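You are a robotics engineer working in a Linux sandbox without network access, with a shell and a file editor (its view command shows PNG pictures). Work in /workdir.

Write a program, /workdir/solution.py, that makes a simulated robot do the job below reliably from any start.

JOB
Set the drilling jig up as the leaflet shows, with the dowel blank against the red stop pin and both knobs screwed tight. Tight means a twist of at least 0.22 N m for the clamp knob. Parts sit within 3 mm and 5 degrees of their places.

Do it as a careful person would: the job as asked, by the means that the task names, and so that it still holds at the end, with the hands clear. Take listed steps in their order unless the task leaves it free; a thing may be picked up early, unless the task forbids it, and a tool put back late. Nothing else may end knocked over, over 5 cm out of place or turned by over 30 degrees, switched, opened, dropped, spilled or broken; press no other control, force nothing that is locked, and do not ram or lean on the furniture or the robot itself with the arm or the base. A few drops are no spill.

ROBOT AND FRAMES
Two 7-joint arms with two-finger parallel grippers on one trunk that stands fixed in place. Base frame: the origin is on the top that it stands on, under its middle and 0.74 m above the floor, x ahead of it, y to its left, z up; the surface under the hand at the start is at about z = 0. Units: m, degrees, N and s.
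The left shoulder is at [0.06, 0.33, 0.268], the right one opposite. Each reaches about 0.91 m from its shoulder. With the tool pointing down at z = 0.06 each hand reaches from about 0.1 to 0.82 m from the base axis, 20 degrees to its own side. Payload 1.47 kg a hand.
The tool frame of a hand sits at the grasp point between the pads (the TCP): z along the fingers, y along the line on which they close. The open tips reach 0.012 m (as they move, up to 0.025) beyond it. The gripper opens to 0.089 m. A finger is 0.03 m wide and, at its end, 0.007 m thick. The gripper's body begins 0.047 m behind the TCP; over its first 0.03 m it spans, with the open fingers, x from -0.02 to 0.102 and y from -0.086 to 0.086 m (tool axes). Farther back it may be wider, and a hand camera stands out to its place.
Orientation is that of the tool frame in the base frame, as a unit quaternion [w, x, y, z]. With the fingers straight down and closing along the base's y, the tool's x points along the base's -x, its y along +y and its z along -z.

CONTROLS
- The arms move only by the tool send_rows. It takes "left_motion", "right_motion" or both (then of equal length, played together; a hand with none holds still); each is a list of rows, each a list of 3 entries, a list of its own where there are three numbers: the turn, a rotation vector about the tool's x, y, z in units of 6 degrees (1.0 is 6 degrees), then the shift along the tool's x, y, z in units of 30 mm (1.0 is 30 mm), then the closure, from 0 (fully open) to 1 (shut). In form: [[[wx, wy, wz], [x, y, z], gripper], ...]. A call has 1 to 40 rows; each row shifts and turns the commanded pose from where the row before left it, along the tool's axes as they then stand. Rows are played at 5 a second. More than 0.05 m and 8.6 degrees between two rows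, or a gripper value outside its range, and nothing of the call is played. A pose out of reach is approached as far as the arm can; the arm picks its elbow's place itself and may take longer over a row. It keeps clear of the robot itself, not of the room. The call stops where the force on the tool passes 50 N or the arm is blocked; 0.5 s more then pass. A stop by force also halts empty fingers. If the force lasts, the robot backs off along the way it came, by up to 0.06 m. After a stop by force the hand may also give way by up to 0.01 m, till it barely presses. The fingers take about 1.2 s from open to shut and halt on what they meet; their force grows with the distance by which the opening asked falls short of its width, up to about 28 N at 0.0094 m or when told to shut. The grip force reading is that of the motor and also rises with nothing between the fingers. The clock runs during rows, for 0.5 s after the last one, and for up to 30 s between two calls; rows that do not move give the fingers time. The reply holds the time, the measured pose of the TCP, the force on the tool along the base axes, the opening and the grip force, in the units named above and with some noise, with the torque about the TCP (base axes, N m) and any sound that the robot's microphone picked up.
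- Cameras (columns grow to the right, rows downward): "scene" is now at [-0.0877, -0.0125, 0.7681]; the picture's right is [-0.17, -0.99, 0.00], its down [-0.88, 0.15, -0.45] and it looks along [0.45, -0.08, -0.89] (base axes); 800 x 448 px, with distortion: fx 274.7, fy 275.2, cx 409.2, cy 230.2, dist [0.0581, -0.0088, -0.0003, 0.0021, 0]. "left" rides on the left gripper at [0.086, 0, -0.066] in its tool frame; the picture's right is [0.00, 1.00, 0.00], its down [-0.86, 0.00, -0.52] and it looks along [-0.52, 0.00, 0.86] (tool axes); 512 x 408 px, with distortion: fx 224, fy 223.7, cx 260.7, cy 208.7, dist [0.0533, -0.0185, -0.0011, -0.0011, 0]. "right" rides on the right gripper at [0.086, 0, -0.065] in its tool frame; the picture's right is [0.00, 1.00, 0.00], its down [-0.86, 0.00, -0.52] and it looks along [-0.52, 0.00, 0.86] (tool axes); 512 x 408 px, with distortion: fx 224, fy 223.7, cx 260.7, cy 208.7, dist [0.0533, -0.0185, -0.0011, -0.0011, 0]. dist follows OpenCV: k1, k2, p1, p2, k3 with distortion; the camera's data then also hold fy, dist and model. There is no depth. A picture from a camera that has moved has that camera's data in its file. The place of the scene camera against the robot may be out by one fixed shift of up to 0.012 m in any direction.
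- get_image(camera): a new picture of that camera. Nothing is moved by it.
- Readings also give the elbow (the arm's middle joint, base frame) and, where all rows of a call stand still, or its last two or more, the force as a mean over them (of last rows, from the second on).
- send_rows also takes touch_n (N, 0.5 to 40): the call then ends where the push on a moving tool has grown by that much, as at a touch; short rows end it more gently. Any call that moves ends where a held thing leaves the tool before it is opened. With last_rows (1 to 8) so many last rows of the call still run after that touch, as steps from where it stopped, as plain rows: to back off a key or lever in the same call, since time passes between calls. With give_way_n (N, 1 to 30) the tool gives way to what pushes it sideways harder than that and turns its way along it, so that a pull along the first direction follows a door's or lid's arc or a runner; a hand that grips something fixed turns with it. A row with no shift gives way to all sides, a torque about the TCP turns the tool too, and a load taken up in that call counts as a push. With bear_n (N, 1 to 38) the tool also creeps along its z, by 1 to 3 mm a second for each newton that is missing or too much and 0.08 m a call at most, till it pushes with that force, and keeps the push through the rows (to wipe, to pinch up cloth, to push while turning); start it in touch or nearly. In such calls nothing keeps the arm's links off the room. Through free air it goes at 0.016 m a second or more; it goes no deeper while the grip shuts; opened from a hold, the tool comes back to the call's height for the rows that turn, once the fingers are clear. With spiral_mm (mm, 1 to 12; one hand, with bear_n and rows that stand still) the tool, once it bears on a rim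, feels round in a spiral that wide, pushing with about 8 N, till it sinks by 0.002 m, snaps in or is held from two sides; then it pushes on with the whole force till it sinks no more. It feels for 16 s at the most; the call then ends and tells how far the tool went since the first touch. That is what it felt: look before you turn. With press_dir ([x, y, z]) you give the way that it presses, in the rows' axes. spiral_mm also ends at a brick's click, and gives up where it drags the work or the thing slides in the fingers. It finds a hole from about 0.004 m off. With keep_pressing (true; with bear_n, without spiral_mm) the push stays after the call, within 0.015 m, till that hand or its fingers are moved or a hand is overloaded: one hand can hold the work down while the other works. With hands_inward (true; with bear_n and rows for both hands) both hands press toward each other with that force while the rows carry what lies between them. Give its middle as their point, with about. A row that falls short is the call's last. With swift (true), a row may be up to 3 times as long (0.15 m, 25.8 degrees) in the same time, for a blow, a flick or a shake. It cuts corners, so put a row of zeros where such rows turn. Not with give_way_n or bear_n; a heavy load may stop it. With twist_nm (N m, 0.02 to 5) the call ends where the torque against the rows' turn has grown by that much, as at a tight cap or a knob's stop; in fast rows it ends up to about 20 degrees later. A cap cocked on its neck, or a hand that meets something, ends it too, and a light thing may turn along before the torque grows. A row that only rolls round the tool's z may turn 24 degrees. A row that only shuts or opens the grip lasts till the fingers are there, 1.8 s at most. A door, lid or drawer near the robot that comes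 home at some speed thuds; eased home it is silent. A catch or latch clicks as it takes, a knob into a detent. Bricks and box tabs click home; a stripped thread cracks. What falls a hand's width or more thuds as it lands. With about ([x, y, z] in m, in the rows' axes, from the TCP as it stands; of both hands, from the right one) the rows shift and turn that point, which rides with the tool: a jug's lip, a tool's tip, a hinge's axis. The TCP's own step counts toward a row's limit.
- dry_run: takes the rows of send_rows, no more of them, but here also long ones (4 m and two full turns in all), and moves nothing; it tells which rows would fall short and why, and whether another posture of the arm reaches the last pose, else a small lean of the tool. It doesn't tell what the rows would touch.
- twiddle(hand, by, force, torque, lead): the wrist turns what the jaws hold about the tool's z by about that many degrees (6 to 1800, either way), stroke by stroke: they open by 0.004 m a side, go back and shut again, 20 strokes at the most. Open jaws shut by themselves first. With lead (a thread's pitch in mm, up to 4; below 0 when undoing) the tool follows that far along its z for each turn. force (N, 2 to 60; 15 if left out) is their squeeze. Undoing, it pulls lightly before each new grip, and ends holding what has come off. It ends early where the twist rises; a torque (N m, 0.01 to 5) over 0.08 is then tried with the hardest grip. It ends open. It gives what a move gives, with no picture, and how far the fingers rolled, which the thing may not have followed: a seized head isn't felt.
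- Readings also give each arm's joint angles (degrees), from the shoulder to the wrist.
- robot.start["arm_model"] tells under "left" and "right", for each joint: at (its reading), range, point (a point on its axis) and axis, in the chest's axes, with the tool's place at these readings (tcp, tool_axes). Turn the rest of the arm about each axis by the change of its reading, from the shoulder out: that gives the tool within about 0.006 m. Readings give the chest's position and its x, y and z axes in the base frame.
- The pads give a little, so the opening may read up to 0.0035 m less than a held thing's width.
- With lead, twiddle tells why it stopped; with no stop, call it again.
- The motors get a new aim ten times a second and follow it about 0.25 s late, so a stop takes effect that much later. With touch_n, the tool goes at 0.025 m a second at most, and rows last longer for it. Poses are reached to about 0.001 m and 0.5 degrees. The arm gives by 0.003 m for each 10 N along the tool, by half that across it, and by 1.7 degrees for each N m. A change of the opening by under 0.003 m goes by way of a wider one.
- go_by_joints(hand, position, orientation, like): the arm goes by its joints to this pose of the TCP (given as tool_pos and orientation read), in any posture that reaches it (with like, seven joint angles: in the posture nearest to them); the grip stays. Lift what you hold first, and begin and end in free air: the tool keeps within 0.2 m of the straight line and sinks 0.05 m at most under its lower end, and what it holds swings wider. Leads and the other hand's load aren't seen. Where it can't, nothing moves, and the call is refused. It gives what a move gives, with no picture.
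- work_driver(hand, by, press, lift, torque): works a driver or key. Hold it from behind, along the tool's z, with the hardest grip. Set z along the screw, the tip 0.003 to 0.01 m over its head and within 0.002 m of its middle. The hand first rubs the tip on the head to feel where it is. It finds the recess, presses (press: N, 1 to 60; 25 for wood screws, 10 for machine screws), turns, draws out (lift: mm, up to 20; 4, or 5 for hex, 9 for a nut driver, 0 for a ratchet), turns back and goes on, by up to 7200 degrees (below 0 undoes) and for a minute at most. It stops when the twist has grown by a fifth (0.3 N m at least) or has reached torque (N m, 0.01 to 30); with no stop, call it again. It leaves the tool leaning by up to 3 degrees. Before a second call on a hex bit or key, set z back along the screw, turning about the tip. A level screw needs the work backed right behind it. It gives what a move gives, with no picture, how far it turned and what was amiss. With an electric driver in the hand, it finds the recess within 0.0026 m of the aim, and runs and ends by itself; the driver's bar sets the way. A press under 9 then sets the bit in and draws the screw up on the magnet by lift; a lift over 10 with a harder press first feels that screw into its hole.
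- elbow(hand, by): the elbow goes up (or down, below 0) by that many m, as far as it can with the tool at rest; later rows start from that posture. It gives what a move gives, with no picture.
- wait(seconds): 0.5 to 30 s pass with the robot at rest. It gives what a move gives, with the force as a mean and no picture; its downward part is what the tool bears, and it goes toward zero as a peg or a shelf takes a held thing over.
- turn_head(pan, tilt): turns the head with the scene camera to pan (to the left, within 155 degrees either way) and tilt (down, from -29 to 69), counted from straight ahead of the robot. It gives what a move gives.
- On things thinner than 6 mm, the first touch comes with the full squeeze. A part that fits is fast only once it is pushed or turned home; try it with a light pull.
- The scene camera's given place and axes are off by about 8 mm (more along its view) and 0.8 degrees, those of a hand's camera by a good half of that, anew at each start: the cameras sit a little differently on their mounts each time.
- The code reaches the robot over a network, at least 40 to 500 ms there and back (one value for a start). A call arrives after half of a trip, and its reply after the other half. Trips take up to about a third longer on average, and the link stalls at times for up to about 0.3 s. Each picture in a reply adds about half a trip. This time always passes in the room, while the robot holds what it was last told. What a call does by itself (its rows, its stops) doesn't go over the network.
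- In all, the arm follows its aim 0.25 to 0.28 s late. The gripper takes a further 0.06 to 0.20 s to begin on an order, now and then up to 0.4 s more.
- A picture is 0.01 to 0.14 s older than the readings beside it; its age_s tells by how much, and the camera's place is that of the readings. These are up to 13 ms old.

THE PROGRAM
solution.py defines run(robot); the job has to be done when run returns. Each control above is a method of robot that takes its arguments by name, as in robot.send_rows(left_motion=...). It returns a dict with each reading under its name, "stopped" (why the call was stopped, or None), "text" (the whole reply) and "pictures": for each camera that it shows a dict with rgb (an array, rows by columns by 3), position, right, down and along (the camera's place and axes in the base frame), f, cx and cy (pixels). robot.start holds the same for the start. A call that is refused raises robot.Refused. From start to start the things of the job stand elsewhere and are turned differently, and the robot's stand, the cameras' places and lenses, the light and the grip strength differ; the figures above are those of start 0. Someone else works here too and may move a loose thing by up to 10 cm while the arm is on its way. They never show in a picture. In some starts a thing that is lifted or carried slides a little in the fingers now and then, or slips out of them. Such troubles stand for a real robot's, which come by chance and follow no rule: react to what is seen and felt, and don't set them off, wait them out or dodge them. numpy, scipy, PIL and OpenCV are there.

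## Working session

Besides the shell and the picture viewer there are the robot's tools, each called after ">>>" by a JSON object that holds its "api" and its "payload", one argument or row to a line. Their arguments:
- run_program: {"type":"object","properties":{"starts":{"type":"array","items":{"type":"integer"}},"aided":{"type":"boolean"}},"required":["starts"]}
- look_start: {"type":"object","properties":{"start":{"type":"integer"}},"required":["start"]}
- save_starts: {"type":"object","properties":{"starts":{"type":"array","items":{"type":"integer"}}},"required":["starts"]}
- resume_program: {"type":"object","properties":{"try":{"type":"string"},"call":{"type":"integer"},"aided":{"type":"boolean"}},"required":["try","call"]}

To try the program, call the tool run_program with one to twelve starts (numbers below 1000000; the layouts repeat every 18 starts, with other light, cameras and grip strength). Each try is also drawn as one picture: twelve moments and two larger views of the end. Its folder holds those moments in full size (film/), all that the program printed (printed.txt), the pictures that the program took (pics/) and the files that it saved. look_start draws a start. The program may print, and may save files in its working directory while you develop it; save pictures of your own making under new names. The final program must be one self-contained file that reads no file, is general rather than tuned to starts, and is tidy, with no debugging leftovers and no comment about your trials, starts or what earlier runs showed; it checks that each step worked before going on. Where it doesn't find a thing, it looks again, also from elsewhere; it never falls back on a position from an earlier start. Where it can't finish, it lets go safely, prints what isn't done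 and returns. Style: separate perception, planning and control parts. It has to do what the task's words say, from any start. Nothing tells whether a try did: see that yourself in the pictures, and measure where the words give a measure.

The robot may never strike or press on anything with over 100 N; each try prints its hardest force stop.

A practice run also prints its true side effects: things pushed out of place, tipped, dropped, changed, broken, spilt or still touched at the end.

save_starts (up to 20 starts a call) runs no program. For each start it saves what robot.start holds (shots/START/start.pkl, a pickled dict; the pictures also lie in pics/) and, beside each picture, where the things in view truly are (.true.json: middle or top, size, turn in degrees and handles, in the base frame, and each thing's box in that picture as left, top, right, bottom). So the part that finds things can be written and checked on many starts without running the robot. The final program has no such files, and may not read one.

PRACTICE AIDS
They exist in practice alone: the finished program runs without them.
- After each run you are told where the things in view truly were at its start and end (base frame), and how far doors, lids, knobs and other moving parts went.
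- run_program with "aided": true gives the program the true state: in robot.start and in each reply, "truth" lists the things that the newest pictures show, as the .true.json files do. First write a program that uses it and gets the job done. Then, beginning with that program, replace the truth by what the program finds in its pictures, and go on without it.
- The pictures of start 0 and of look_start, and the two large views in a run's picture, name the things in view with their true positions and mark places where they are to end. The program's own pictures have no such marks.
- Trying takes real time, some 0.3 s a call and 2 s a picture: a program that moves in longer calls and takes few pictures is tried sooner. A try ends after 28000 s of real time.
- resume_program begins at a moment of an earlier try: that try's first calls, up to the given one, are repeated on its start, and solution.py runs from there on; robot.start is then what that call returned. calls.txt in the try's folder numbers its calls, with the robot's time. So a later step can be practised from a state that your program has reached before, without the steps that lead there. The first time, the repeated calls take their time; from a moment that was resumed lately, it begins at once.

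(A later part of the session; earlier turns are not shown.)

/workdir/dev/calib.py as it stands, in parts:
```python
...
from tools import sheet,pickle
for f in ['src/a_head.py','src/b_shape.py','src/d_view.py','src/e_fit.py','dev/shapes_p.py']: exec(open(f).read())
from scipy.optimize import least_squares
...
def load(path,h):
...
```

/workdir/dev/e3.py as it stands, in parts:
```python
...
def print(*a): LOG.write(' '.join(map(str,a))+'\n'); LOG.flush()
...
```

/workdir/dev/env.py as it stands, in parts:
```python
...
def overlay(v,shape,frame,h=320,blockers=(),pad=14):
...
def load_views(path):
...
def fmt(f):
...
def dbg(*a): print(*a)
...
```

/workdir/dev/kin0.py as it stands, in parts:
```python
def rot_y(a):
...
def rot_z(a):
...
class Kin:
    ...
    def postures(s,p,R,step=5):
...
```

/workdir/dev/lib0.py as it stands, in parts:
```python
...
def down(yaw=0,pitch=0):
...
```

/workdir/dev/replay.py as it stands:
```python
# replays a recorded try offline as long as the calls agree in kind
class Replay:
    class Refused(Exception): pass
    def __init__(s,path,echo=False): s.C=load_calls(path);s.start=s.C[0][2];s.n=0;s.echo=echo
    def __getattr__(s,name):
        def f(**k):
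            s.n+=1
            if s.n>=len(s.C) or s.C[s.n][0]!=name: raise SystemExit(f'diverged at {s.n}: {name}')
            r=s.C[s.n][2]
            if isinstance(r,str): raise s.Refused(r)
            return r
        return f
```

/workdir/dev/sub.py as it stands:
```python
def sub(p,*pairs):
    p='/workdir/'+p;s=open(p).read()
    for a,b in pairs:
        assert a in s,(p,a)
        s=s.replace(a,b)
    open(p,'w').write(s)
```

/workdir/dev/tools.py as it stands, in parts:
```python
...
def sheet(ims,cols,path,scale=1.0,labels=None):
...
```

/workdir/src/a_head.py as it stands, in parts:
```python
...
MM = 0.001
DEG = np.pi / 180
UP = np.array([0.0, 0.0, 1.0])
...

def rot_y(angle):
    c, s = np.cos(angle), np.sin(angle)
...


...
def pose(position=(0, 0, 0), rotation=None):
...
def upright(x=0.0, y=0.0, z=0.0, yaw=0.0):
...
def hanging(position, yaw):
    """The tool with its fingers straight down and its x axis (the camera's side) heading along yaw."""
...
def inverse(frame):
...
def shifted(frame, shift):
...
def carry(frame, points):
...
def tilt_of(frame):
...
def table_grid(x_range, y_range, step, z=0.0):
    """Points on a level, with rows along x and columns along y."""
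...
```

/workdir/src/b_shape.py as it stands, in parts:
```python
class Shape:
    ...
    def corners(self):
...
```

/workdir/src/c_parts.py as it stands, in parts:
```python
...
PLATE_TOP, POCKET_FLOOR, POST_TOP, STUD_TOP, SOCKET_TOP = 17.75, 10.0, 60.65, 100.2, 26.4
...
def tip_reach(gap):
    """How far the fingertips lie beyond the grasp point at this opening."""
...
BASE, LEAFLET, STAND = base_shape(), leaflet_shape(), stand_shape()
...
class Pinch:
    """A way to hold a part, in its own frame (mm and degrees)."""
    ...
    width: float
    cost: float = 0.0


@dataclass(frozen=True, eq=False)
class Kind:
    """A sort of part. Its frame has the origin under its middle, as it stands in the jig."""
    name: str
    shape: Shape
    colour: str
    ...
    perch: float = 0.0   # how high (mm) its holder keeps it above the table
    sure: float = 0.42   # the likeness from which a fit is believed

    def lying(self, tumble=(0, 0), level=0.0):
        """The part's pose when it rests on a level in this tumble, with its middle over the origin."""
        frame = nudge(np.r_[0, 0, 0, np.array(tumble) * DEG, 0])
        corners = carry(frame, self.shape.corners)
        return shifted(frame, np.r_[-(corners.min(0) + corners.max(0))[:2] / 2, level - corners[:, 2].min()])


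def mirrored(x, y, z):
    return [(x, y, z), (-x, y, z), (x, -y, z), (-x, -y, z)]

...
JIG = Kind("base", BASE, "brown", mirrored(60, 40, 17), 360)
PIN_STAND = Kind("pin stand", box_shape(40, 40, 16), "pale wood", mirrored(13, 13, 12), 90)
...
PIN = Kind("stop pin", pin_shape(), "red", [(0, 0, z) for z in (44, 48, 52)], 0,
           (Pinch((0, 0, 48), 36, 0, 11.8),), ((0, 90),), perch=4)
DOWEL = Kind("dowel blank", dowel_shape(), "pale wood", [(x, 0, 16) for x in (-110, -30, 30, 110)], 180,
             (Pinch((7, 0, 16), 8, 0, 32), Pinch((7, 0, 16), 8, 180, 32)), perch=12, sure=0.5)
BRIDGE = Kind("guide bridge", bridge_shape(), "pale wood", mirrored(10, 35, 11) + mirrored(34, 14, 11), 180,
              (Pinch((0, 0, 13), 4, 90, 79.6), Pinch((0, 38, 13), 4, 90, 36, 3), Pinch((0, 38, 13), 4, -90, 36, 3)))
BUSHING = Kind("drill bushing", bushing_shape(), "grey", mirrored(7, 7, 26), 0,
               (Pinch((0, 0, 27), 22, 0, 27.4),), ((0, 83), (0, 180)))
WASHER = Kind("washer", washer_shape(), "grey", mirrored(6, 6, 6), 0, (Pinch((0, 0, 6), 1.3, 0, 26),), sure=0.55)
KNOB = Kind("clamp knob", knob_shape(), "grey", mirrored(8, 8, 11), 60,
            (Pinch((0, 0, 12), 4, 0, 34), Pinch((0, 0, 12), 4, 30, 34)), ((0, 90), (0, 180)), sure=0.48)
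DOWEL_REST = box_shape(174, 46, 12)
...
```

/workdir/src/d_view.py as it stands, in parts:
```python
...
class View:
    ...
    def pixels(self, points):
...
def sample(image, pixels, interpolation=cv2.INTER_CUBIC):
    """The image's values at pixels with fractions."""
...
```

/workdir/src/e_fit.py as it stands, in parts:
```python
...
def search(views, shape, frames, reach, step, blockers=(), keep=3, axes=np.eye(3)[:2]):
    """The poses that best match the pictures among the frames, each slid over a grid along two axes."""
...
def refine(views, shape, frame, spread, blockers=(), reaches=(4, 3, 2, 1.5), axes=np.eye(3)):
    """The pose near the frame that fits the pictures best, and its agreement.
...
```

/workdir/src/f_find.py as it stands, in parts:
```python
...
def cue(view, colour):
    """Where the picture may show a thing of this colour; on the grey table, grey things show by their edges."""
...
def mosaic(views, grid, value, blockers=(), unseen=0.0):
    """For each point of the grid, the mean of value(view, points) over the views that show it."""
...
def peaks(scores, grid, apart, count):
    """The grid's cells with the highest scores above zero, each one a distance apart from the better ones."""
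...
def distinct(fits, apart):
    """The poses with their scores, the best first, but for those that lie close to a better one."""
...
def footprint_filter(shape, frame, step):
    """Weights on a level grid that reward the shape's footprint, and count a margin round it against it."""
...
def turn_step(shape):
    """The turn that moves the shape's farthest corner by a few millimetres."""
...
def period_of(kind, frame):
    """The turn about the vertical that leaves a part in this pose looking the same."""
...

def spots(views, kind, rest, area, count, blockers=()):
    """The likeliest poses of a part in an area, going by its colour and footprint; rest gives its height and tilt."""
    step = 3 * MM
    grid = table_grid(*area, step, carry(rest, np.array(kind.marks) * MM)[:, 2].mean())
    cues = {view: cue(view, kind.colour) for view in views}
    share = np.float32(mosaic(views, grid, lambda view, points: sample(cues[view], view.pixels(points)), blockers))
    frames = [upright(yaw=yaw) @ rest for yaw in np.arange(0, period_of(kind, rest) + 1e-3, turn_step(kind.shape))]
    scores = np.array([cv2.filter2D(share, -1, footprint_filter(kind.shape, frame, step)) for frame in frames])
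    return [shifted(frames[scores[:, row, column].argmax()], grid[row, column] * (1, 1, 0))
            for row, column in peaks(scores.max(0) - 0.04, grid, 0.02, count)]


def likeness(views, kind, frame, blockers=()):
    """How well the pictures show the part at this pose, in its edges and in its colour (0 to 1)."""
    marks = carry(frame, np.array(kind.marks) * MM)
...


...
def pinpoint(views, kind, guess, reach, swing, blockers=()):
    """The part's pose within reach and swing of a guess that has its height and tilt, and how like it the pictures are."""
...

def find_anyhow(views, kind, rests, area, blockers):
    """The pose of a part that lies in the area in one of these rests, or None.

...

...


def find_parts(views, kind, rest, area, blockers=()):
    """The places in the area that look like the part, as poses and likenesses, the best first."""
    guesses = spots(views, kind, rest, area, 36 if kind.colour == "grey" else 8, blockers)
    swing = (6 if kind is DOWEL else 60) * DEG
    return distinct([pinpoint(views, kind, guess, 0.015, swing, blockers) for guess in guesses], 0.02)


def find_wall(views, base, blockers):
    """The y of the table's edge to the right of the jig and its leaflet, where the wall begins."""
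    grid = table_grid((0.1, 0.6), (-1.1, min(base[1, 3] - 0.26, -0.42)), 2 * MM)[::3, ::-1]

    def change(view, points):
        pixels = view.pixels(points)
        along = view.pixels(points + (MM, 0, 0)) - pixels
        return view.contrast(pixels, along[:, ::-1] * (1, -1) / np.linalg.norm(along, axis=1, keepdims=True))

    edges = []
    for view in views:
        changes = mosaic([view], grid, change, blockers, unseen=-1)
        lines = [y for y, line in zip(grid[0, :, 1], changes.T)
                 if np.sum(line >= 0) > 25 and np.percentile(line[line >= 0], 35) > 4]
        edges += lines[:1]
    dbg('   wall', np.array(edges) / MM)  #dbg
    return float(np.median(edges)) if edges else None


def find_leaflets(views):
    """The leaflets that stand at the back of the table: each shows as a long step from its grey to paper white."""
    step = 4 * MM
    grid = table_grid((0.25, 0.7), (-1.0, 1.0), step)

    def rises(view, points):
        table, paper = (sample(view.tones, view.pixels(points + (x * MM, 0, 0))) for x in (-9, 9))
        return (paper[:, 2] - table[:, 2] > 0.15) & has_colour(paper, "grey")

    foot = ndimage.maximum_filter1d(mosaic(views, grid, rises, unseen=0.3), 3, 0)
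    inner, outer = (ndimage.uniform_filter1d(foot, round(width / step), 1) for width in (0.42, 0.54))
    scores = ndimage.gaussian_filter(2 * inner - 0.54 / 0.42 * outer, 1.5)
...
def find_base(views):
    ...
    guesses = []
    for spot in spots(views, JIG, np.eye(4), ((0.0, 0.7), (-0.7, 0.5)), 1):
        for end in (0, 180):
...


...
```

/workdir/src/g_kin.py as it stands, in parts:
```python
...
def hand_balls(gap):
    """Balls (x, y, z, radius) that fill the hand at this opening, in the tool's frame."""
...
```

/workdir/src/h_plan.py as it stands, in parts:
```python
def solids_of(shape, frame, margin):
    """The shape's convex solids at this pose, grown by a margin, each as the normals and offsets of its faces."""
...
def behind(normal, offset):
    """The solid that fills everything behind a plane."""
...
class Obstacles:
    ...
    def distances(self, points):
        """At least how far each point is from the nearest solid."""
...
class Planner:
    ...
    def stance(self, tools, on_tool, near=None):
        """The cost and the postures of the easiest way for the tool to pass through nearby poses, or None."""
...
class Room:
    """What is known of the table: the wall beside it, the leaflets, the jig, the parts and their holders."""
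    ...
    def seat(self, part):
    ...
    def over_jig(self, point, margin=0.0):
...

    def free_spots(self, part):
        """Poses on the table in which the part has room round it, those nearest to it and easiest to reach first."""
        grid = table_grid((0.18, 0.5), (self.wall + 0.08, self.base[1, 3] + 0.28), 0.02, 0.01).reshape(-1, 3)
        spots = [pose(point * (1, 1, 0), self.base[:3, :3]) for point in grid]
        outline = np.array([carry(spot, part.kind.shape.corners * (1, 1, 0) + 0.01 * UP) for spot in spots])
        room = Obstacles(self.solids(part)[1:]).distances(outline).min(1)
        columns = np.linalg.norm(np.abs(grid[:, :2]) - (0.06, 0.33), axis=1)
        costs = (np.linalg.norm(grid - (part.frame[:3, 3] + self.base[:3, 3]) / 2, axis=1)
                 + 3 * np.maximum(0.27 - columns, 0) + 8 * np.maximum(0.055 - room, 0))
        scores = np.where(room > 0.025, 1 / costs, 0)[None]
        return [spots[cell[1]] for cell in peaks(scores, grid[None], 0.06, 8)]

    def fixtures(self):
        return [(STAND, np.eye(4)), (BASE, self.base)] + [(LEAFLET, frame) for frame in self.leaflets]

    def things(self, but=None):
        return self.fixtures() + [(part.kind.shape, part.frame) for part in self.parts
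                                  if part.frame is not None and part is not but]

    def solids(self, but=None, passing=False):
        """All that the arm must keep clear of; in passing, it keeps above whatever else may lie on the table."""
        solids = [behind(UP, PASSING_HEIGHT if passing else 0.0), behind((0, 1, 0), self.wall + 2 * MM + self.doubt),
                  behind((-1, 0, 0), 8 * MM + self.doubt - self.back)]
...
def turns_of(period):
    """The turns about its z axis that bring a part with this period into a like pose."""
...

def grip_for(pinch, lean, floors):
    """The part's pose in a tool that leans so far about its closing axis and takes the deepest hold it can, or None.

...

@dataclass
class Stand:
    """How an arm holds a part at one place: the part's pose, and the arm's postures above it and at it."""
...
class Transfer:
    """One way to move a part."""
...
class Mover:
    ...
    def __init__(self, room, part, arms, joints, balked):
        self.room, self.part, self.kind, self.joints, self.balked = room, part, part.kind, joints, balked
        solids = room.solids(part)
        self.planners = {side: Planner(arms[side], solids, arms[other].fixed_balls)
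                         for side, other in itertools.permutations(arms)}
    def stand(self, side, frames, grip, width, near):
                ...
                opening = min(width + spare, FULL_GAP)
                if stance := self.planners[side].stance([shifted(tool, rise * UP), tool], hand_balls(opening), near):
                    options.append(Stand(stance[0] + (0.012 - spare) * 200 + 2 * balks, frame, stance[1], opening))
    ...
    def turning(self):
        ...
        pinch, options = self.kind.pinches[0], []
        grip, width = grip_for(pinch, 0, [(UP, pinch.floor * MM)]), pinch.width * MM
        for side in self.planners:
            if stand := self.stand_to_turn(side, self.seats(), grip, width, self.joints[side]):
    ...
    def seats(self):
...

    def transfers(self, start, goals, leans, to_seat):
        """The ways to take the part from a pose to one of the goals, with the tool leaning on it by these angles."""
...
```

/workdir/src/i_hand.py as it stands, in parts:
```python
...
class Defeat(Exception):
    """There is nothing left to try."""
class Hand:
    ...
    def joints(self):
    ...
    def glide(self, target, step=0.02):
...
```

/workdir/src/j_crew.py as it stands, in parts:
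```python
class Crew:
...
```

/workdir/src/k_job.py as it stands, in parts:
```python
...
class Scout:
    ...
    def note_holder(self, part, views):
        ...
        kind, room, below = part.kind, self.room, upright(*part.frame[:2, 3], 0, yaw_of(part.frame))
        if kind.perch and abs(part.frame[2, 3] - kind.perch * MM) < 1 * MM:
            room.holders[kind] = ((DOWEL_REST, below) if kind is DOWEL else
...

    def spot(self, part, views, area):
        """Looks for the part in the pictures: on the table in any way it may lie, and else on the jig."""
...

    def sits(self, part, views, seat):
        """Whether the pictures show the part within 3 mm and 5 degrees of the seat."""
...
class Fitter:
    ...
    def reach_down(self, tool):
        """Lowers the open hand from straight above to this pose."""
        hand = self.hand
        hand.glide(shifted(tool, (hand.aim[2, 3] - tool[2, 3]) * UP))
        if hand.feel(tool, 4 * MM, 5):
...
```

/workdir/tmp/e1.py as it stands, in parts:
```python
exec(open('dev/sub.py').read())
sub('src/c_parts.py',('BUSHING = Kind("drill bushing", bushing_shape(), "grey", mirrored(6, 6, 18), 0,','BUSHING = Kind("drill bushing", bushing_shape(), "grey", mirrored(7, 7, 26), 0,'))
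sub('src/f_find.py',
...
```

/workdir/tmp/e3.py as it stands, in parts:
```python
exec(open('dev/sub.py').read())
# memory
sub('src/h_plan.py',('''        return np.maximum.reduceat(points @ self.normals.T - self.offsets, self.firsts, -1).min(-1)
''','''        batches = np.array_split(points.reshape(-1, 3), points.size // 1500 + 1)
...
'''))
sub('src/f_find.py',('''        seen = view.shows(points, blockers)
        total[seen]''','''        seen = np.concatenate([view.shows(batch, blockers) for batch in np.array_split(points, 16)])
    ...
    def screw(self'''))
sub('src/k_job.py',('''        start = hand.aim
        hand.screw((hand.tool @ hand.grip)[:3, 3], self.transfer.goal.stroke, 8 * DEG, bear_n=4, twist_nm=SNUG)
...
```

```bash
cd /workdir; cat > tmp/e4.py <<'EOF'
exec(open('dev/sub.py').read())
import re
sub('src/c_parts.py',
('''    sure: float = 0.42   # the likeness from which a fit is believed
''','''    sure: float = 0.42   # the likeness from which a fit is believed
    steepest: float = 180.0  # the most (degrees) by which its z can tilt before it looks like a less tilted part

    @cached_property
    def middle(self):
        return (self.shape.corners.min(0) + self.shape.corners.max(0)) / 2

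    def turned(self, frame, rotation):
        """The pose after a turn, given in the part's own axes, about its middle."""
        return frame @ pose(self.middle, rotation) @ pose(-self.middle)
'''),
('(Pinch((0, 0, 48), 36, 0, 11.8),), ((0, 90),), perch=4)','(Pinch((0, 0, 48), 36, 0, 11.8),), ((0, 90),), perch=4, steepest=125)'),
('perch=12, sure=0.5)','perch=12, sure=0.5, steepest=30)'),
('''              (Pinch((0, 0, 13), 4, 90, 79.6), Pinch((0, 38, 13), 4, 90, 36, 3), Pinch((0, 38, 13), 4, -90, 36, 3)))''',
'''              (Pinch((0, 0, 13), 4, 90, 79.6), Pinch((0, 38, 13), 4, 90, 36, 3), Pinch((0, 38, 13), 4, -90, 36, 3),
               Pinch((35, 0, 13), 4, 0, 40, 5), Pinch((35, 0, 13), 4, 180, 40, 5)), steepest=90)'''),
('(Pinch((0, 0, 6), 1.3, 0, 26),), sure=0.55)','(Pinch((0, 0, 6), 1.3, 0, 26),),\n              sure=0.55, steepest=90)'),
)
s=open('src/f_find.py').read()
a=s.index('def spots(');b=s.index('def likeness(')
s=s[:a]+'''def spots(views, kind, rest, area, count, blockers=()):
    """The likeliest poses of a part in an area by its colour and footprint, with scores; rest has its height and tilt."""
    step = 3 * MM
    grid = table_grid(*area, step, carry(rest, np.array(kind.marks) * MM)[:, 2].mean())
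    cues = {view: cue(view, kind.colour) for view in views}
    share = np.float32(mosaic(views, grid, lambda view, points: sample(cues[view], view.pixels(points)), blockers))
    frames = [upright(yaw=yaw) @ rest for yaw in np.arange(0, period_of(kind, rest) + 1e-3, turn_step(kind.shape))]
    scores = np.array([cv2.filter2D(share, -1, footprint_filter(kind.shape, frame, step)) for frame in frames])
    turns, scores = scores.argmax(0), scores.max(0)
    return [(shifted(frames[turns[cell]], grid[cell] * (1, 1, 0)), scores[cell])
            for cell in peaks(scores - 0.04, grid, 0.02, count)]


'''+s[b:]
a=s.index('def find_anyhow(');b=s.index('def find_wall(')
s=s[:a]+'''def find_parts(views, kind, rest, area, blockers=()):
    """The places in the area that look like the part in this rest, as poses and likenesses, the best first."""
    guesses = spots(views, kind, rest, area, 36 if kind.colour == "grey" else 8, blockers)
    swing = (6 if kind is DOWEL else 60) * DEG
    return distinct([pinpoint(views, kind, guess, 0.015, swing, blockers) for guess, _ in guesses], 0.02)


def attitudes(kind):
    """Rotations that cover all the ways in which a part can be turned, a coarse step apart."""
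    step = min(2.2 * turn_step(kind.shape), 18 * DEG)
    for tilt in np.arange(0, kind.steepest * DEG + step / 2, step):
        for heading in np.linspace(0, 2 * np.pi, round(2 * np.pi * abs(np.sin(tilt)) / step) or 1, endpoint=False):
            for spin in np.arange(0, kind.period * DEG or step, step):
                yield rot_z(heading) @ rot_y(tilt) @ rot_z(spin - heading)


def find_askew(views, kind, middle, blockers):
    """Poses and likenesses of a part that has its middle near a point, in whatever attitude."""
    def refined(frames, spread):
        poses = [refine(views, kind.shape, frame @ pose(kind.middle) @ pose(-kind.middle), spread, blockers,
                        (5, 4, 3, 2, 1.5, 1.5))[0] for frame in frames]
        return [(frame, likeness(views, kind, frame, blockers)) for frame in poses]

    frames = [kind.turned(pose(middle - kind.middle), turn) for turn in attitudes(kind)]
    frames = search(views, kind.shape, frames, 0.016, 4 * MM, blockers, 120)
    frames = [shifted(frame, rise * MM * UP) for frame in frames for rise in (-14, -7, 0, 7, 14)]
    frames = search(views, kind.shape, frames, 0.006, 3 * MM, blockers, 40)
    return refined(frames, [5 * MM] * 3 + [0.15] * 3)


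def leads(views, kind, area, levels, blockers):
    """The points in the area at which the pictures most suggest the part's middle, the likeliest first."""
    found = [spot for level in levels for spot in spots(views, kind, kind.lying(level=level), area, 4, blockers)]
    return [carry(frame, kind.middle) for frame, _ in distinct(found, 0.035)]


'''+s[b:]
s=s.replace("for spot in spots(views, JIG,","for spot, _ in spots(views, JIG,")
open('src/f_find.py','w').write(s)
EOF
python3 tmp/e4.py; cat > tmp/a1.py <<'EOF'
exec(open('dev/env.py').read());exec(open('dev/replay.py').read())
def load_job(run,n):
    """the job as at checkpoint n, and all views of the run"""
    S=pickle.load(open(f'{run}/state_{n}.pkl','rb'))
    H,V,C=load_views(run)
    r=Room(); r.base,r.wall,r.leaflets,r.doubt=S['base'],S['wall'],S['leaflets'],0.0
    r.holders={k:(s,S['holders'][k.name]) for k,s in((PIN,PIN_STAND.shape),(DOWEL,DOWEL_REST)) if k.name in S['holders']}
    for p,st in zip(r.parts,S['parts']): p.frame,p.seated,p.trail,p.tight=st
    for s,h in H.items(): h.camera.mount=S['hands'][s][0]
    return r,sorted(V['left']+V['right'],key=lambda v:v.n),C,H
if __name__=='__main__':
    room,V,C,H=load_job('runs/015_start103',193)
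    part=next(p for p in room.parts if not p.seated);print(part.kind.name,part.trail,[v.n for v in V if v.n>193][:8])
    views=[v for v in V if 193<v.n<=203];B=room.things(part)
    area=tuple((m-0.17,m+0.17) for m in part.trail[:2])
    t=time.time();L=leads(views,part.kind,area,np.arange(0,0.1,0.015),B);print(np.array(L)[:5],time.time()-t)
    fits=find_askew(views,part.kind,L[0],B);print(time.time()-t)
    fits.sort(key=lambda f:-f[1])
    for f,s in fits[:12]: print(fmt(f),carry(f,part.kind.middle),round(s,2))
    sheet([overlay(v,part.kind.shape,fits[0][0],400,B,30) for v in views],3,'tmp/o.png')
EOF
python3 tmp/a1.py
```

```text
guide bridge [ 0.19  -0.186  0.131] [199, 202, 209, 212, 215, 218, 221, 225]
[[ 0.184 -0.155  0.026]
 [ 0.19  -0.191  0.041]
 [ 0.22  -0.167  0.026]
 [ 0.187 -0.173  0.071]
 [ 0.22  -0.317  0.071]] 1.9828863143920898
47.069689989089966
[183.0 -157.9 10.9 | 86.1 15.5 -1.2] [ 0.183 -0.155  0.021] 0.86
[183.0 -157.9 10.9 | 86.1 15.5 -1.2] [ 0.183 -0.155  0.021] 0.86
[183.0 -157.9 10.9 | 86.1 15.6 -1.1] [ 0.183 -0.155  0.021] 0.86
[183.0 -158.0 11.0 | 86.1 15.6 -1.2] [ 0.183 -0.155  0.022] 0.86
[183.0 -157.9 10.9 | 86.1 15.5 -1.2] [ 0.183 -0.155  0.021] 0.86
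[183.0 -158.0 11.1 | 86.1 15.7 -1.1] [ 0.183 -0.155  0.022] 0.86
[183.0 -158.0 11.1 | 86.1 15.6 -1.2] [ 0.183 -0.155  0.022] 0.86
[183.0 -158.0 11.0 | 86.1 15.6 -1.2] [ 0.183 -0.155  0.022] 0.86
[183.0 -158.0 11.0 | 86.1 15.6 -1.1] [ 0.183 -0.155  0.022] 0.86
[183.0 -157.9 10.9 | 86.1 15.6 -1.2] [ 0.183 -0.155  0.022] 0.86
[183.0 -157.9 10.9 | 86.1 15.6 -1.2] [ 0.183 -0.155  0.022] 0.86
[183.0 -157.9 10.8 | 86.1 15.5 -1.1] [ 0.183 -0.155  0.021] 0.86
```

View /workdir/tmp/o.png

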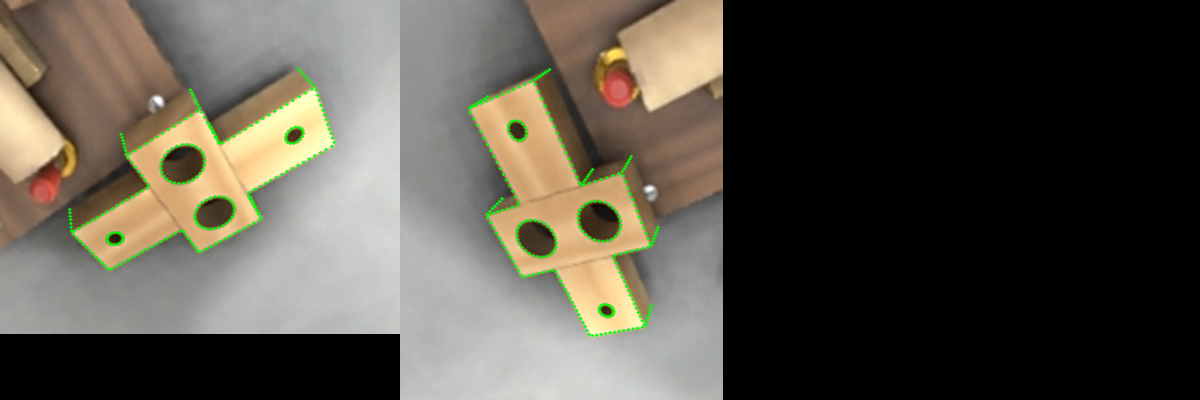

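```bash
cd /workdir; cat > tmp/e5.py <<'EOF'
exec(open('dev/sub.py').read())
def between(path,a,b,new):
    s=open(path).read();i=s.index(a);j=s.index(b,i) if b else len(s)
    open(path,'w').write(s[:i]+new+s[j:])
sub('src/a_head.py',('''def rot_y(angle):''','''def rot_x(angle):
    return Rotation.from_rotvec([angle, 0, 0]).as_matrix()


def rot_y(angle):'''))
sub('src/c_parts.py',('''    def lying(self''','''    def squared(self, frame):
        """Of the poses that look like this one, that with z uppermost and, if the part is round, with y level."""
        if self.steepest == 90 and frame[2, 2] < 0:
            frame = self.turned(frame, rot_y(np.pi))
        x, y, z = np.round(frame[2, :3], 6) + 0.0
        if self is DOWEL:
            return self.turned(frame, rot_x(np.arctan2(-y, z)))
        return frame if self.period else self.turned(frame, rot_z(np.arctan2(y, x)))

    def lying(self'''),
('''    cost: float = 0.0


@dataclass(frozen=True, eq=False)''','''    cost: float = 0.0

    def axes(self, lean):
        """The tool's axes when it leans so far (degrees) about its closing axis."""
        return hanging((0, 0, 0), self.heading * DEG)[:3, :3] @ rot_y(lean * DEG)


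@dataclass(frozen=True, eq=False)'''))
between('src/f_find.py','def find_askew(','def leads(','''def find_askew(views, kind, middle, blockers):
    """The pose of a part that has its middle near a point, in whatever attitude, and how like it the pictures are."""
    frames = [kind.turned(pose(middle - kind.middle), turn) for turn in attitudes(kind)]
    frames = search(views, kind.shape, frames, 0.016, 4 * MM, blockers, min(120, len(frames) // 3))
    frames = [shifted(frame, rise * MM * UP) for frame in frames for rise in (-14, -7, 0, 7, 14)]
    frames = [refine(views, kind.shape, frame, [5 * MM] * 3 + [0.15] * 3, blockers, (5, 4, 3, 2, 1.5, 1.5))[0]
              for frame in search(views, kind.shape, frames, 0.006, 3 * MM, blockers, 30)]
    return [(kind.squared(frame), likeness(views, kind, frame, blockers) - 0.06) for frame in frames]


def evidence(views, kind, frame, score, blockers):
    """How many of the pictures' edges a fit accounts for; the outline alone may suit several attitudes."""
    edges = sum(len(view.edges(kind.shape, frame, blockers)[0]) for view in views)
    return edges * (score - 0.3) * (1.2 if tilt_of(frame) < 5 * DEG else 1)


''')
sub('src/f_find.py',('''    """The pose of a part that has its middle near a point, in whatever attitude, and how like it the pictures are."""''',
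'''    """Poses and likenesses of a part that has its middle near a point, in whatever attitude.

    The likenesses are marked down, as so free a fit always suits the pictures a little better.
    """'''),
('''def leads(views, kind, area, levels, blockers):''','''def leads(views, kind, area, blockers):'''),
('''    found = [spot for level in levels for spot in spots(views, kind, kind.lying(level=level), area, 4, blockers)]
''','''    found = [spot for level in np.arange(0, STUD_TOP, 14) * MM
             for spot in spots(views, kind, kind.lying(level=level), area, 8, blockers)]
'''),('distinct(found, 0.035)','distinct(found, 0.03)'))

between('src/h_plan.py','    def free_spots(','    def fixtures(','''    def free_spots(self, part):
        """Poses on the table with room round them for the part: some near it, then some that both arms reach."""
        grid = table_grid((0.18, 0.5), (self.wall + 0.08, self.base[1, 3] + 0.28), 0.02, 0.01).reshape(-1, 3)
        spots = [pose(point * (1, 1, 0), self.base[:3, :3]) for point in grid]
        outline = np.array([carry(spot, part.kind.shape.corners * (1, 1, 0) + 0.01 * UP) for spot in spots])
        room = Obstacles(self.solids(part)[1:]).distances(outline).min(1)
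        columns = np.linalg.norm(np.abs(grid[:, :2]) - (0.06, 0.33), axis=1)
        costs = (np.linalg.norm(grid - (part.frame[:3, 3] + self.base[:3, 3]) / 2, axis=1)
                 + 3 * np.maximum(0.27 - columns, 0) + 8 * np.maximum(0.055 - room, 0))
        near, shared = (peaks(np.where(room > 0.025, 1 / cost, 0)[None], grid[None], 0.06, 4)
                        for cost in (costs, costs + 4 * np.maximum(np.abs(grid[:, 1]) - 0.15, 0)))
        return [spots[index] for _, index in dict.fromkeys(near + shared)]

    def allows(self, part, frame):
        """Whether the part can lie in this pose: neither in mid-air, nor in the table or another loose part."""
        points = carry(frame, np.vstack([part.kind.shape.corners, part.kind.shape.points]))
        loose = [solid for other in self.parts if other is not part and other.frame is not None and not other.seated
                 for solid in solids_of(other.kind.shape, other.frame, 0.0)]
        return (np.mean(Obstacles([behind(UP, -1 * MM), *loose]).distances(points) < -1.5 * MM) < 0.15
                and Obstacles(self.solids(part)).distances(points).min() < 0.012)

''')
between('src/h_plan.py','def grip_for(','@dataclass\nclass Stand','''def grips_for(shape, pinch, lean, floors):
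    """The part's poses in a tool that leans so far about its closing axis, the deepest holds first.

    Each floor is a direction in the part's frame, and the height along it below which the fingertips may not reach.
    """
    axes, width, holds = pinch.axes(lean), pinch.width * MM, []
    tips = np.array([0.015, width / 2 + 0.011])
    for aside in np.array([0, -5, 5, -10, 10]) * MM:
        middle = np.array(pinch.contact) * MM + aside * axes[:, 0]
        deepest = min([0.014] + [(middle @ up - tips @ np.abs(up @ axes[:, :2]) - height) / -(axes[:, 2] @ up)
                                 for up, height in floors])
        for depth in [deepest, *np.arange(deepest - 3 * MM, 2 * MM, -3 * MM)]:
            holds.append((depth - 0.22 * abs(aside), middle + (depth - tip_reach(width)) * axes[:, 2]))
    own, balls = Obstacles(shape.solids), hand_balls(width + 0.005)
    tools = [pose(position, axes) for merit, position in sorted(holds, key=lambda hold: -hold[0]) if merit > -2 * MM]
    return [inverse(tool) for tool in tools if np.all(own.distances(carry(tool, balls[:, :3])) > 0.6 * balls[:, 3])]


def floor_under(shape, frame):
    """The floor for the fingertips when the part stands in this pose."""
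    return frame[2, :3], (shape.corners @ frame[2, :3]).min() + 1.3 * MM


def backed_off(tool, rise):
    """The tool so much higher, by a way that keeps what lies between its pads in their middle."""
    way = UP - tool[2, 1] * tool[:3, 1]
    return shifted(tool, rise * way / way[2])


def slant_of(tool):
    return np.pi - tilt_of(tool)


def stage_of(frame):
    """0 for a part that is about upright, 1 for one on its side, 2 for one on its head."""
    return round(tilt_of(frame) / (90 * DEG))


''')
sub('src/h_plan.py',('stance([shifted(tool, rise * UP), tool]','stance([backed_off(tool, rise), tool]'),
('''        grip, width = grip_for(pinch, 0, [(UP, pinch.floor * MM)]), pinch.width * MM
''','''        grip, width = grips_for(self.kind.shape, pinch, 0, [(UP, pinch.floor * MM)])[0], pinch.width * MM
'''),
('''        solids = room.solids(part)
        self.planners''','''        self.patience = 1  # how many holds are tried for each pinch and lean
        solids = room.solids(part)
        self.planners'''))
between('src/h_plan.py','    def transfers(',None,'''    def holds(self, start, pinch, lean, floors):
        """The grips by which the part can be taken from this pose, each with the like poses that it suits."""
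        axes, groups = pinch.axes(lean), {}
        spins = (0, 15, -15, 25, -25) if self.kind is DOWEL else (0,)
        frames = [self.kind.turned(start, rot_x(spin * DEG)) @ turn
                  for spin in spins for turn in turns_of(self.kind.period)]
        for frame in sorted(frames, key=lambda frame: abs(frame[2, :3] @ axes[:, 1])):
            if abs(frame[2, :3] @ axes[:, 1]) < np.sin(40 * DEG) and slant_of(frame[:3, :3] @ axes) < MOST_SLANT:
                groups.setdefault(tuple(np.round(frame[2, :3], 2)), []).append(frame)
        for frames in groups.values():
            for grip in grips_for(self.kind.shape, pinch, lean, floors + [floor_under(self.kind.shape, frames[0])]):
                yield grip, frames

    def transfers(self, start, goals, leans, to_seat):
        """The ways to take the part from a pose to one of the goals, with the tool leaning on it by these angles."""
        for side, pinch, lean in itertools.product(self.planners, self.kind.pinches, leans):
            axes, width = pinch.axes(lean), pinch.width * MM
            ends = [goal for goal in goals
                    if abs(goal[2, :3] @ axes[:, 1]) < 0.1 and slant_of(goal[:3, :3] @ axes) < MOST_SLANT]
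            if not ends:
                continue
            floors = [floor_under(self.kind.shape, ends[0])] + [(UP, pinch.floor * MM)] * to_seat
            for grip, starts in itertools.islice(self.holds(start, pinch, lean, floors), self.patience):
                if first := self.stand(side, starts, grip, width, self.joints[side]):
                    stand = self.stand_to_turn if to_seat and self.kind is KNOB else self.stand
                    last = stand(side, ends, grip, width, first.postures[0])
                    dbg('   option', side, pinch.heading, lean, to_seat, round(first.cost, 1), last and round(last.cost, 1))  #dbg
                    if last:
                        slants = sum(slant_of(end.frame @ inverse(grip)) for end in (first, last))
                        cost = first.cost + last.cost + pinch.cost + slants / (20 * DEG)
                        yield Transfer(cost, side, width, grip, first, last, to_seat)
                    break

    def easiest(self, start, goals, leans, to_seat):
        """The easiest transfer to one of the goals, or None; the leans are tried in turn until one is easy."""
        options = []
        for lean in leans:
            options += self.transfers(start, goals, {lean, -lean % 360}, to_seat)
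            if any(option.cost < EASY for option in options):
                break
        return min(options, key=lambda option: option.cost, default=None)

    def direct(self, start):
        """The easiest transfer from this pose to the seat, or None."""
        if stage_of(start):
            leans = (30, 45, 58) if self.kind is PIN else ()
        else:
            leans = (0,) if self.kind is KNOB else (0, 15, 30)
        return self.easiest(start, self.seats(), leans, True)

    def rests(self, spot, stage):
        """The poses of this stage in which the part can be laid down at a spot."""
        frames = [frame for frame in map(self.kind.lying, ((0, 0), *self.kind.tumbles)) if stage_of(frame) == stage]
        if stage == 0:
            return [spot @ turn @ frames[0] for turn in turns_of(self.kind.period)]
        return [spot @ turn @ frame @ flip for turn in turns_of(30) for frame in frames for flip in turns_of(180)]

    def relay(self, start):
        """The easiest transfer to a free spot, where the part is more upright or else easier to take, or None."""
        stage = stage_of(start)
        for goal_stage in dict.fromkeys([max(stage - (self.kind is not PIN), 0), stage]):
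            for spot in self.room.free_spots(self.part):
                goals = self.rests(spot, goal_stage)
                if stage == 0 and not ((onward := self.direct(spot)) and onward.cost < 2 * EASY):
                    continue
                if goal_stage == stage == 1:
                    goals = [goal for goal in goals if goal[0, 2] < -0.7]
                if transfer := self.easiest(start, goals, LEANS[stage + goal_stage], False):
                    return transfer
        return None

    def best(self):
        for self.patience in (1, 60):
            direct = self.direct(self.part.frame)
            if direct and direct.cost < 2 * EASY:
                return direct
            relay = self.relay(self.part.frame)
            if relay or direct:
                return relay if relay and (direct is None or relay.cost + EASY < direct.cost) else direct
        return None


EASY, MOST_SLANT = 7.0, 63 * DEG
LEANS = [(0, 15, 30, 45), (45, 30, 58), (90, 75, 105, 60, 120), (135, 150, 122), (180, 165, 150)]
''')
sub('src/h_plan.py',('{lean, -lean % 360}','{lean % 360, -lean % 360}'),
('''LEANS = [''','''# The tool's leans on a part (degrees), by the sum of its stages where it is taken and where it is laid down.
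LEANS = ['''))

between('src/k_job.py','    def spot(self','    def sits(','''    def plain_fits(self, part, views, area):
        """The best fit in the area for each way in which the part can rest squarely on the table or on the jig."""
        kind, room = part.kind, self.room
        jig = carry(room.base, BASE.corners)[:, :2]
        jig = np.c_[np.maximum(jig.min(0), np.min(area, 1)), np.minimum(jig.max(0), np.max(area, 1))]
        places = [(area, 0, {kind.perch}), (jig, PLATE_TOP, {part.seat[2], part.entry})]
        fits = []
        for where, ground, perches in places[:1 + np.all(np.diff(jig) > 0.02)]:
            rests = [kind.lying(level=level * MM) for level in {ground} | perches]
            for rest in rests + [kind.lying(tumble, ground * MM) for tumble in kind.tumbles]:
                found = find_parts(views, kind, rest, where, room.things(part))
                fits += [(kind.squared(frame), score) for frame, score in found if room.allows(part, frame)][:1]
        return fits

    def spot(self, part, views, area):
        """The part's pose in the area as close pictures show it, or None."""
        kind, blockers = part.kind, self.room.things(part)
        fits = self.plain_fits(part, views, area)
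        for lead in leads(views, kind, area, blockers)[:8 if kind.colour == "grey" else 3]:
            if not any(score > 0.62 for _, score in fits):
                fits += [fit for fit in find_askew(views, kind, lead, blockers) if self.room.allows(part, fit[0])]
        fits = [fit for fit in fits if fit[1] > kind.sure]
        dbg(' spot', kind.name, *[fmt(f) + ' %.2f %.0f' % (s, evidence(views, kind, f, s, blockers)) for f, s in distinct(fits, 0.002)[:4]])  #dbg
        return max(fits, key=lambda fit: evidence(views, kind, *fit, blockers), default=[None])[0]

    def examine(self, part, point):
        """Looks closely for the part round a point, and tells whether it is there."""
        views = self.around(point, (-60, 0, 60))
        if part.kind is not DOWEL and self.room.over_jig(point) and self.confirm(part, views):
            return True
        area = [(max(middle - 0.15, low), min(middle + 0.15, high))
                for middle, (low, high) in zip(point, self.room.area)]
        part.frame = self.spot(part, views, area) if views else None
        if part.frame is not None:
            self.note_holder(part, views)
        return part.frame is not None

    def seek(self, part):
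        """Finds a part again: where it was last known to be, and else all over the table."""
        crew, room, kind = self.crew, self.room, part.kind
        if part.trail is not None and self.examine(part, part.trail):
            return
        for rise in (0.0, 0.04):
            views = self.tour(crew.right, rise) + self.tour(crew.left, rise)
            fits = self.plain_fits(part, views, room.area)
            fits += [(pose(lead), 0.3) for lead in leads(views, kind, room.area, room.things(part))[:2]]
            if any(self.examine(part, frame[:3, 3]) for frame, _ in distinct(fits, 0.1)[:3]):
                return
        raise Defeat(f"the {kind.name} is nowhere to be seen")

''')
sub('src/k_job.py',('''        """Lowers the open hand from straight above to this pose."""
        hand = self.hand
        hand.glide(shifted(tool, (hand.aim[2, 3] - tool[2, 3]) * UP))''','''        """Lowers the open hand from above to this pose."""
        hand = self.hand
        hand.glide(backed_off(tool, hand.aim[2, 3] - tool[2, 3]))'''),
('if kind.perch and abs(part.frame[2, 3] - kind.perch * MM) < 1 * MM:','if kind.perch and abs(part.frame[2, 3] - kind.perch * MM) < 1 * MM and tilt_of(part.frame) < 2 * DEG:'))
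EOF
python3 tmp/e5.py; (python3 tmp/t5.py 0 1 2 3 4 5 6 7 8 > tmp/o1.txt 2>&1 &  python3 tmp/t5.py 13 9 10 11 12 14 15 16 17 > tmp/o2.txt 2>&1; wait); cat tmp/o1.txt tmp/o2.txt | cut -c1-220
```

```text
0 [335.0 -80.0  -526 back:l2 crad:l4 pin:r3(6s) blan:l1 brid:r3 bush:l2(8s) bush:r5 wash:r4 wash:l5/15(6s) knob:r2(6s) knob:r2(7s)
1 [335.0 -30.0  -486 back:l3 crad:r4 pin:l2(7s) blan:l1 brid:l2(5s) bush:l2(5s) bush:l3 wash:l3(5s) wash:l3(5s) knob:r3(6s) knob:r2(8s)
2 [335.0 -80.0  -530 back:l2 crad:l2 pin:l3 blan:l1 brid:l2 bush:r3 wash:l3(7s) wash:r4(6s) knob:r3(6s) knob:r3(6s)
3 [335.0 -130.0 -576 back:l3 crad:l2 pin:r2 blan:l1 brid:r3 bush:r3 bush:l2 wash:r4 wash:l3(6s) knob:r2(9s) knob:r3(7s)
4 [335.0 -30.0  -478 back:l3 crad:l2 pin:l2 blan:l1 brid:r3 bush:r5/15 bush:l2 wash:l3(7s) wash:l6/15(7s) knob:r7/15R(8s) knob:r3(7s)
5 [335.0 -130.0 -582 back:l2 pin:r2(5s) blan:l1 brid:l3 bush:l3 bush:r3 wash:l3(5s) wash:l6/-15(17s) knob:r2(9s) knob:r3(7s)
6 [335.0 -30.0  -484 back:r3 crad:r6/15 pin:r3 blan:l1 brid:r2 bush:l2(5s) bush:l2 wash:r3 wash:l4(6s) knob:r2(8s) knob:r6/-15R(9s)
7 [335.0 -130.0 -578 back:l2 crad:l3 pin:r2 blan:l1 brid:r3 bush:r3 bush:r6/30(17s) wash:l4(9s) wash:l3(7s) knob:r7(8s) knob:r3
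8 [335.0 -130.0 -576 back:l2 crad:r6/30 pin:r2 blan:l1 brid:l5 bush:l2(6s) bush:r5/15 wash:l5(6s) wash:l3(6s) knob:r5/15R(13s) knob:r2(6s)
13 [235.0 -330.0 -778 back:l2 crad:r5 pin:r5 blan:r5 brid:l3 bush:r5/30(19s) bush:l7/30(8s) wash:r6/30(20s) wash:r5 knob:None(90s) knob:r5/15R(11s)
9 [335.0 -30.0  -482 back:l2 crad:l2 pin:r3 blan:l2 brid:r3 bush:l2(7s) bush:l3(7s) wash:l6/15(6s) wash:l3 knob:l2(9s) knob:r6
10 [335.0 -30.0  -478 back:l2 crad:l2 pin:r3 blan:l1 brid:r3 bush:l2 bush:l3 wash:l4 wash:l3(8s) knob:r7/15R(12s) knob:r3(6s)
11 [335.0 -30.0  -480 back:l2 crad:l3 pin:l3(6s) blan:l1 brid:r2 bush:l2(7s) bush:l2(6s) wash:l3(7s) wash:r3(6s) knob:r3 knob:r2(6s)
12 [285.0 -30.0  -466 back:l2 crad:l4/15 pin:r2(6s) blan:l1 brid:r2 bush:r3 bush:l4 wash:l3 wash:l4 knob:l2(9s) knob:r4
14 [335.0 -30.0  -472 back:l2 crad:l2 pin:r1(7s) blan:l1 brid:r2 bush:l3(6s) bush:l2(6s) wash:l6/30(7s) wash:r4 knob:r2(15s) knob:r2
15 [335.0 -80.0  -524 back:l2 crad:r3 pin:r3 blan:l1 brid:l2 bush:l2(7s) bush:l2 wash:l3(7s) wash:l4 knob:r10(7s) knob:r3(12s)
16 [335.0 -30.0  -480 back:l2 crad:l2 pin:l2 blan:l1 brid:r4 bush:l3 bush:l2 wash:l4 wash:l6/-15 knob:l2 knob:r3
17 [335.0 -130.0 -580 back:l4 crad:r3 pin:r2 blan:l1 brid:r3 bush:l2 bush:r3 wash:r4 wash:r3 knob:r2
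```

```bash
cd /workdir && wc -l src/*.py && ls runs | tail -30 && cat dev/build.py && cat tmp/t5.py
```

```text
   116 src/a_head.py
    92 src/b_shape.py
   263 src/c_parts.py
   119 src/d_view.py
    79 src/e_fit.py
   268 src/f_find.py
   116 src/g_kin.py
   433 src/h_plan.py
   197 src/i_hand.py
   104 src/j_crew.py
   386 src/k_job.py
  2173 total
009_start13
009_start7
010_start12
010_start2
010_start5
010_start7
011_start2
012_start2
013_start2
014_start12
015_start100
015_start101
015_start103
015_start105
015_start108
015_start112
015_start113
015_start115
016_start217
016_start219
016_start220
016_start222
016_start224
016_start225
016_start226
016_start227
016_start229
016_start230
016_start232
016_start233
import glob,sys,re,base64
final='final' in sys.argv
extra=[a for a in sys.argv[1:] if a.endswith('.py')]
state=[a for a in sys.argv[1:] if a.endswith('.pkl')]
s=''.join(open(f).read() for f in sorted(glob.glob('src/*.py')))
if final:
    s=''.join(l for l in s.splitlines(True) if not l.rstrip().endswith('#dbg')).replace('\n             self.scout.survey()','\n            self.scout.survey()')
else:
    s+=''.join(open(f).read() for f in extra)+open('dev/tail.py').read()
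    s+='import base64 as _b\n_STATE = '+('_pickle.loads(_b.b64decode(%r))\n'%base64.b64encode(open(state[0],'rb').read()) if state else 'None\n')
open('solution.py','w').write(s)
compile(s,'solution.py','exec')
print(len(s.splitlines()),'lines; longest',max(map(len,s.splitlines())))
exec(open('dev/env.py').read());exec(open('dev/fake.py').read())
_d=dbg;dbg=lambda*a:None
KN={'grooved backer':BACKER,'tail cradle':CRADLE,'stop pin':PIN,'dowel blank':DOWEL,'guide bridge':BRIDGE,'drill bushing':BUSHING,'thick washer':WASHER,'clamp knob':KNOB}
def make(s):
    job=Job(Fake(s));room=job.room;V=start_views(job.crew.robot.start)
    b=find_base(V);room.base=upright(round((b[0,3]-0.035)/0.05)*0.05+0.035,round((b[1,3]+0.03)/0.05)*0.05-0.03,0,-90*DEG)
    room.leaflets=find_leaflets(V);room.wall=find_wall([V[1]],room.base,room.fixtures());room.doubt=0
    for t in truth_of(s):
        f=upright(*t['centre'][:2],t['foot_top_z'][0],t['yaw']*DEG)
        if t['name'] in KN:
            P=[p for p in room.parts if p.kind is KN[t['name']] and p.frame is None]
            if P: P[0].frame=f
        if t['name']=='pin stand': room.holders[PIN]=(PIN_STAND.shape,f)
        if t['name']=='single dowel rest': room.holders[DOWEL]=(DOWEL_REST,f)
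    return job
def lean(g): return np.arctan2(-g[0,2],-g[2,2])/DEG
if __name__=='__main__':
  for s in map(int,sys.argv[1:]):
    job=make(s);room=job.room;o=[]
    for p in room.parts:
        if p.frame is not None:
            t=time.time();T=job.mover(p).best()
            o.append('%s:%s'%(p.kind.name.split()[-1][:4],T and '%s%.0f%s%s'%(T.side[0],T.cost,'/%d'%round(lean(T.grip)) if abs(lean(T.grip))>1 else '','' if T.to_seat else 'R'))+('(%.0fs)'%(time.time()-t) if time.time()-t>5 else ''))
        p.frame=room.seat(p)
    print(s,fmt(room.base)[:13],round(room.wall/MM),*o,flush=True)
```

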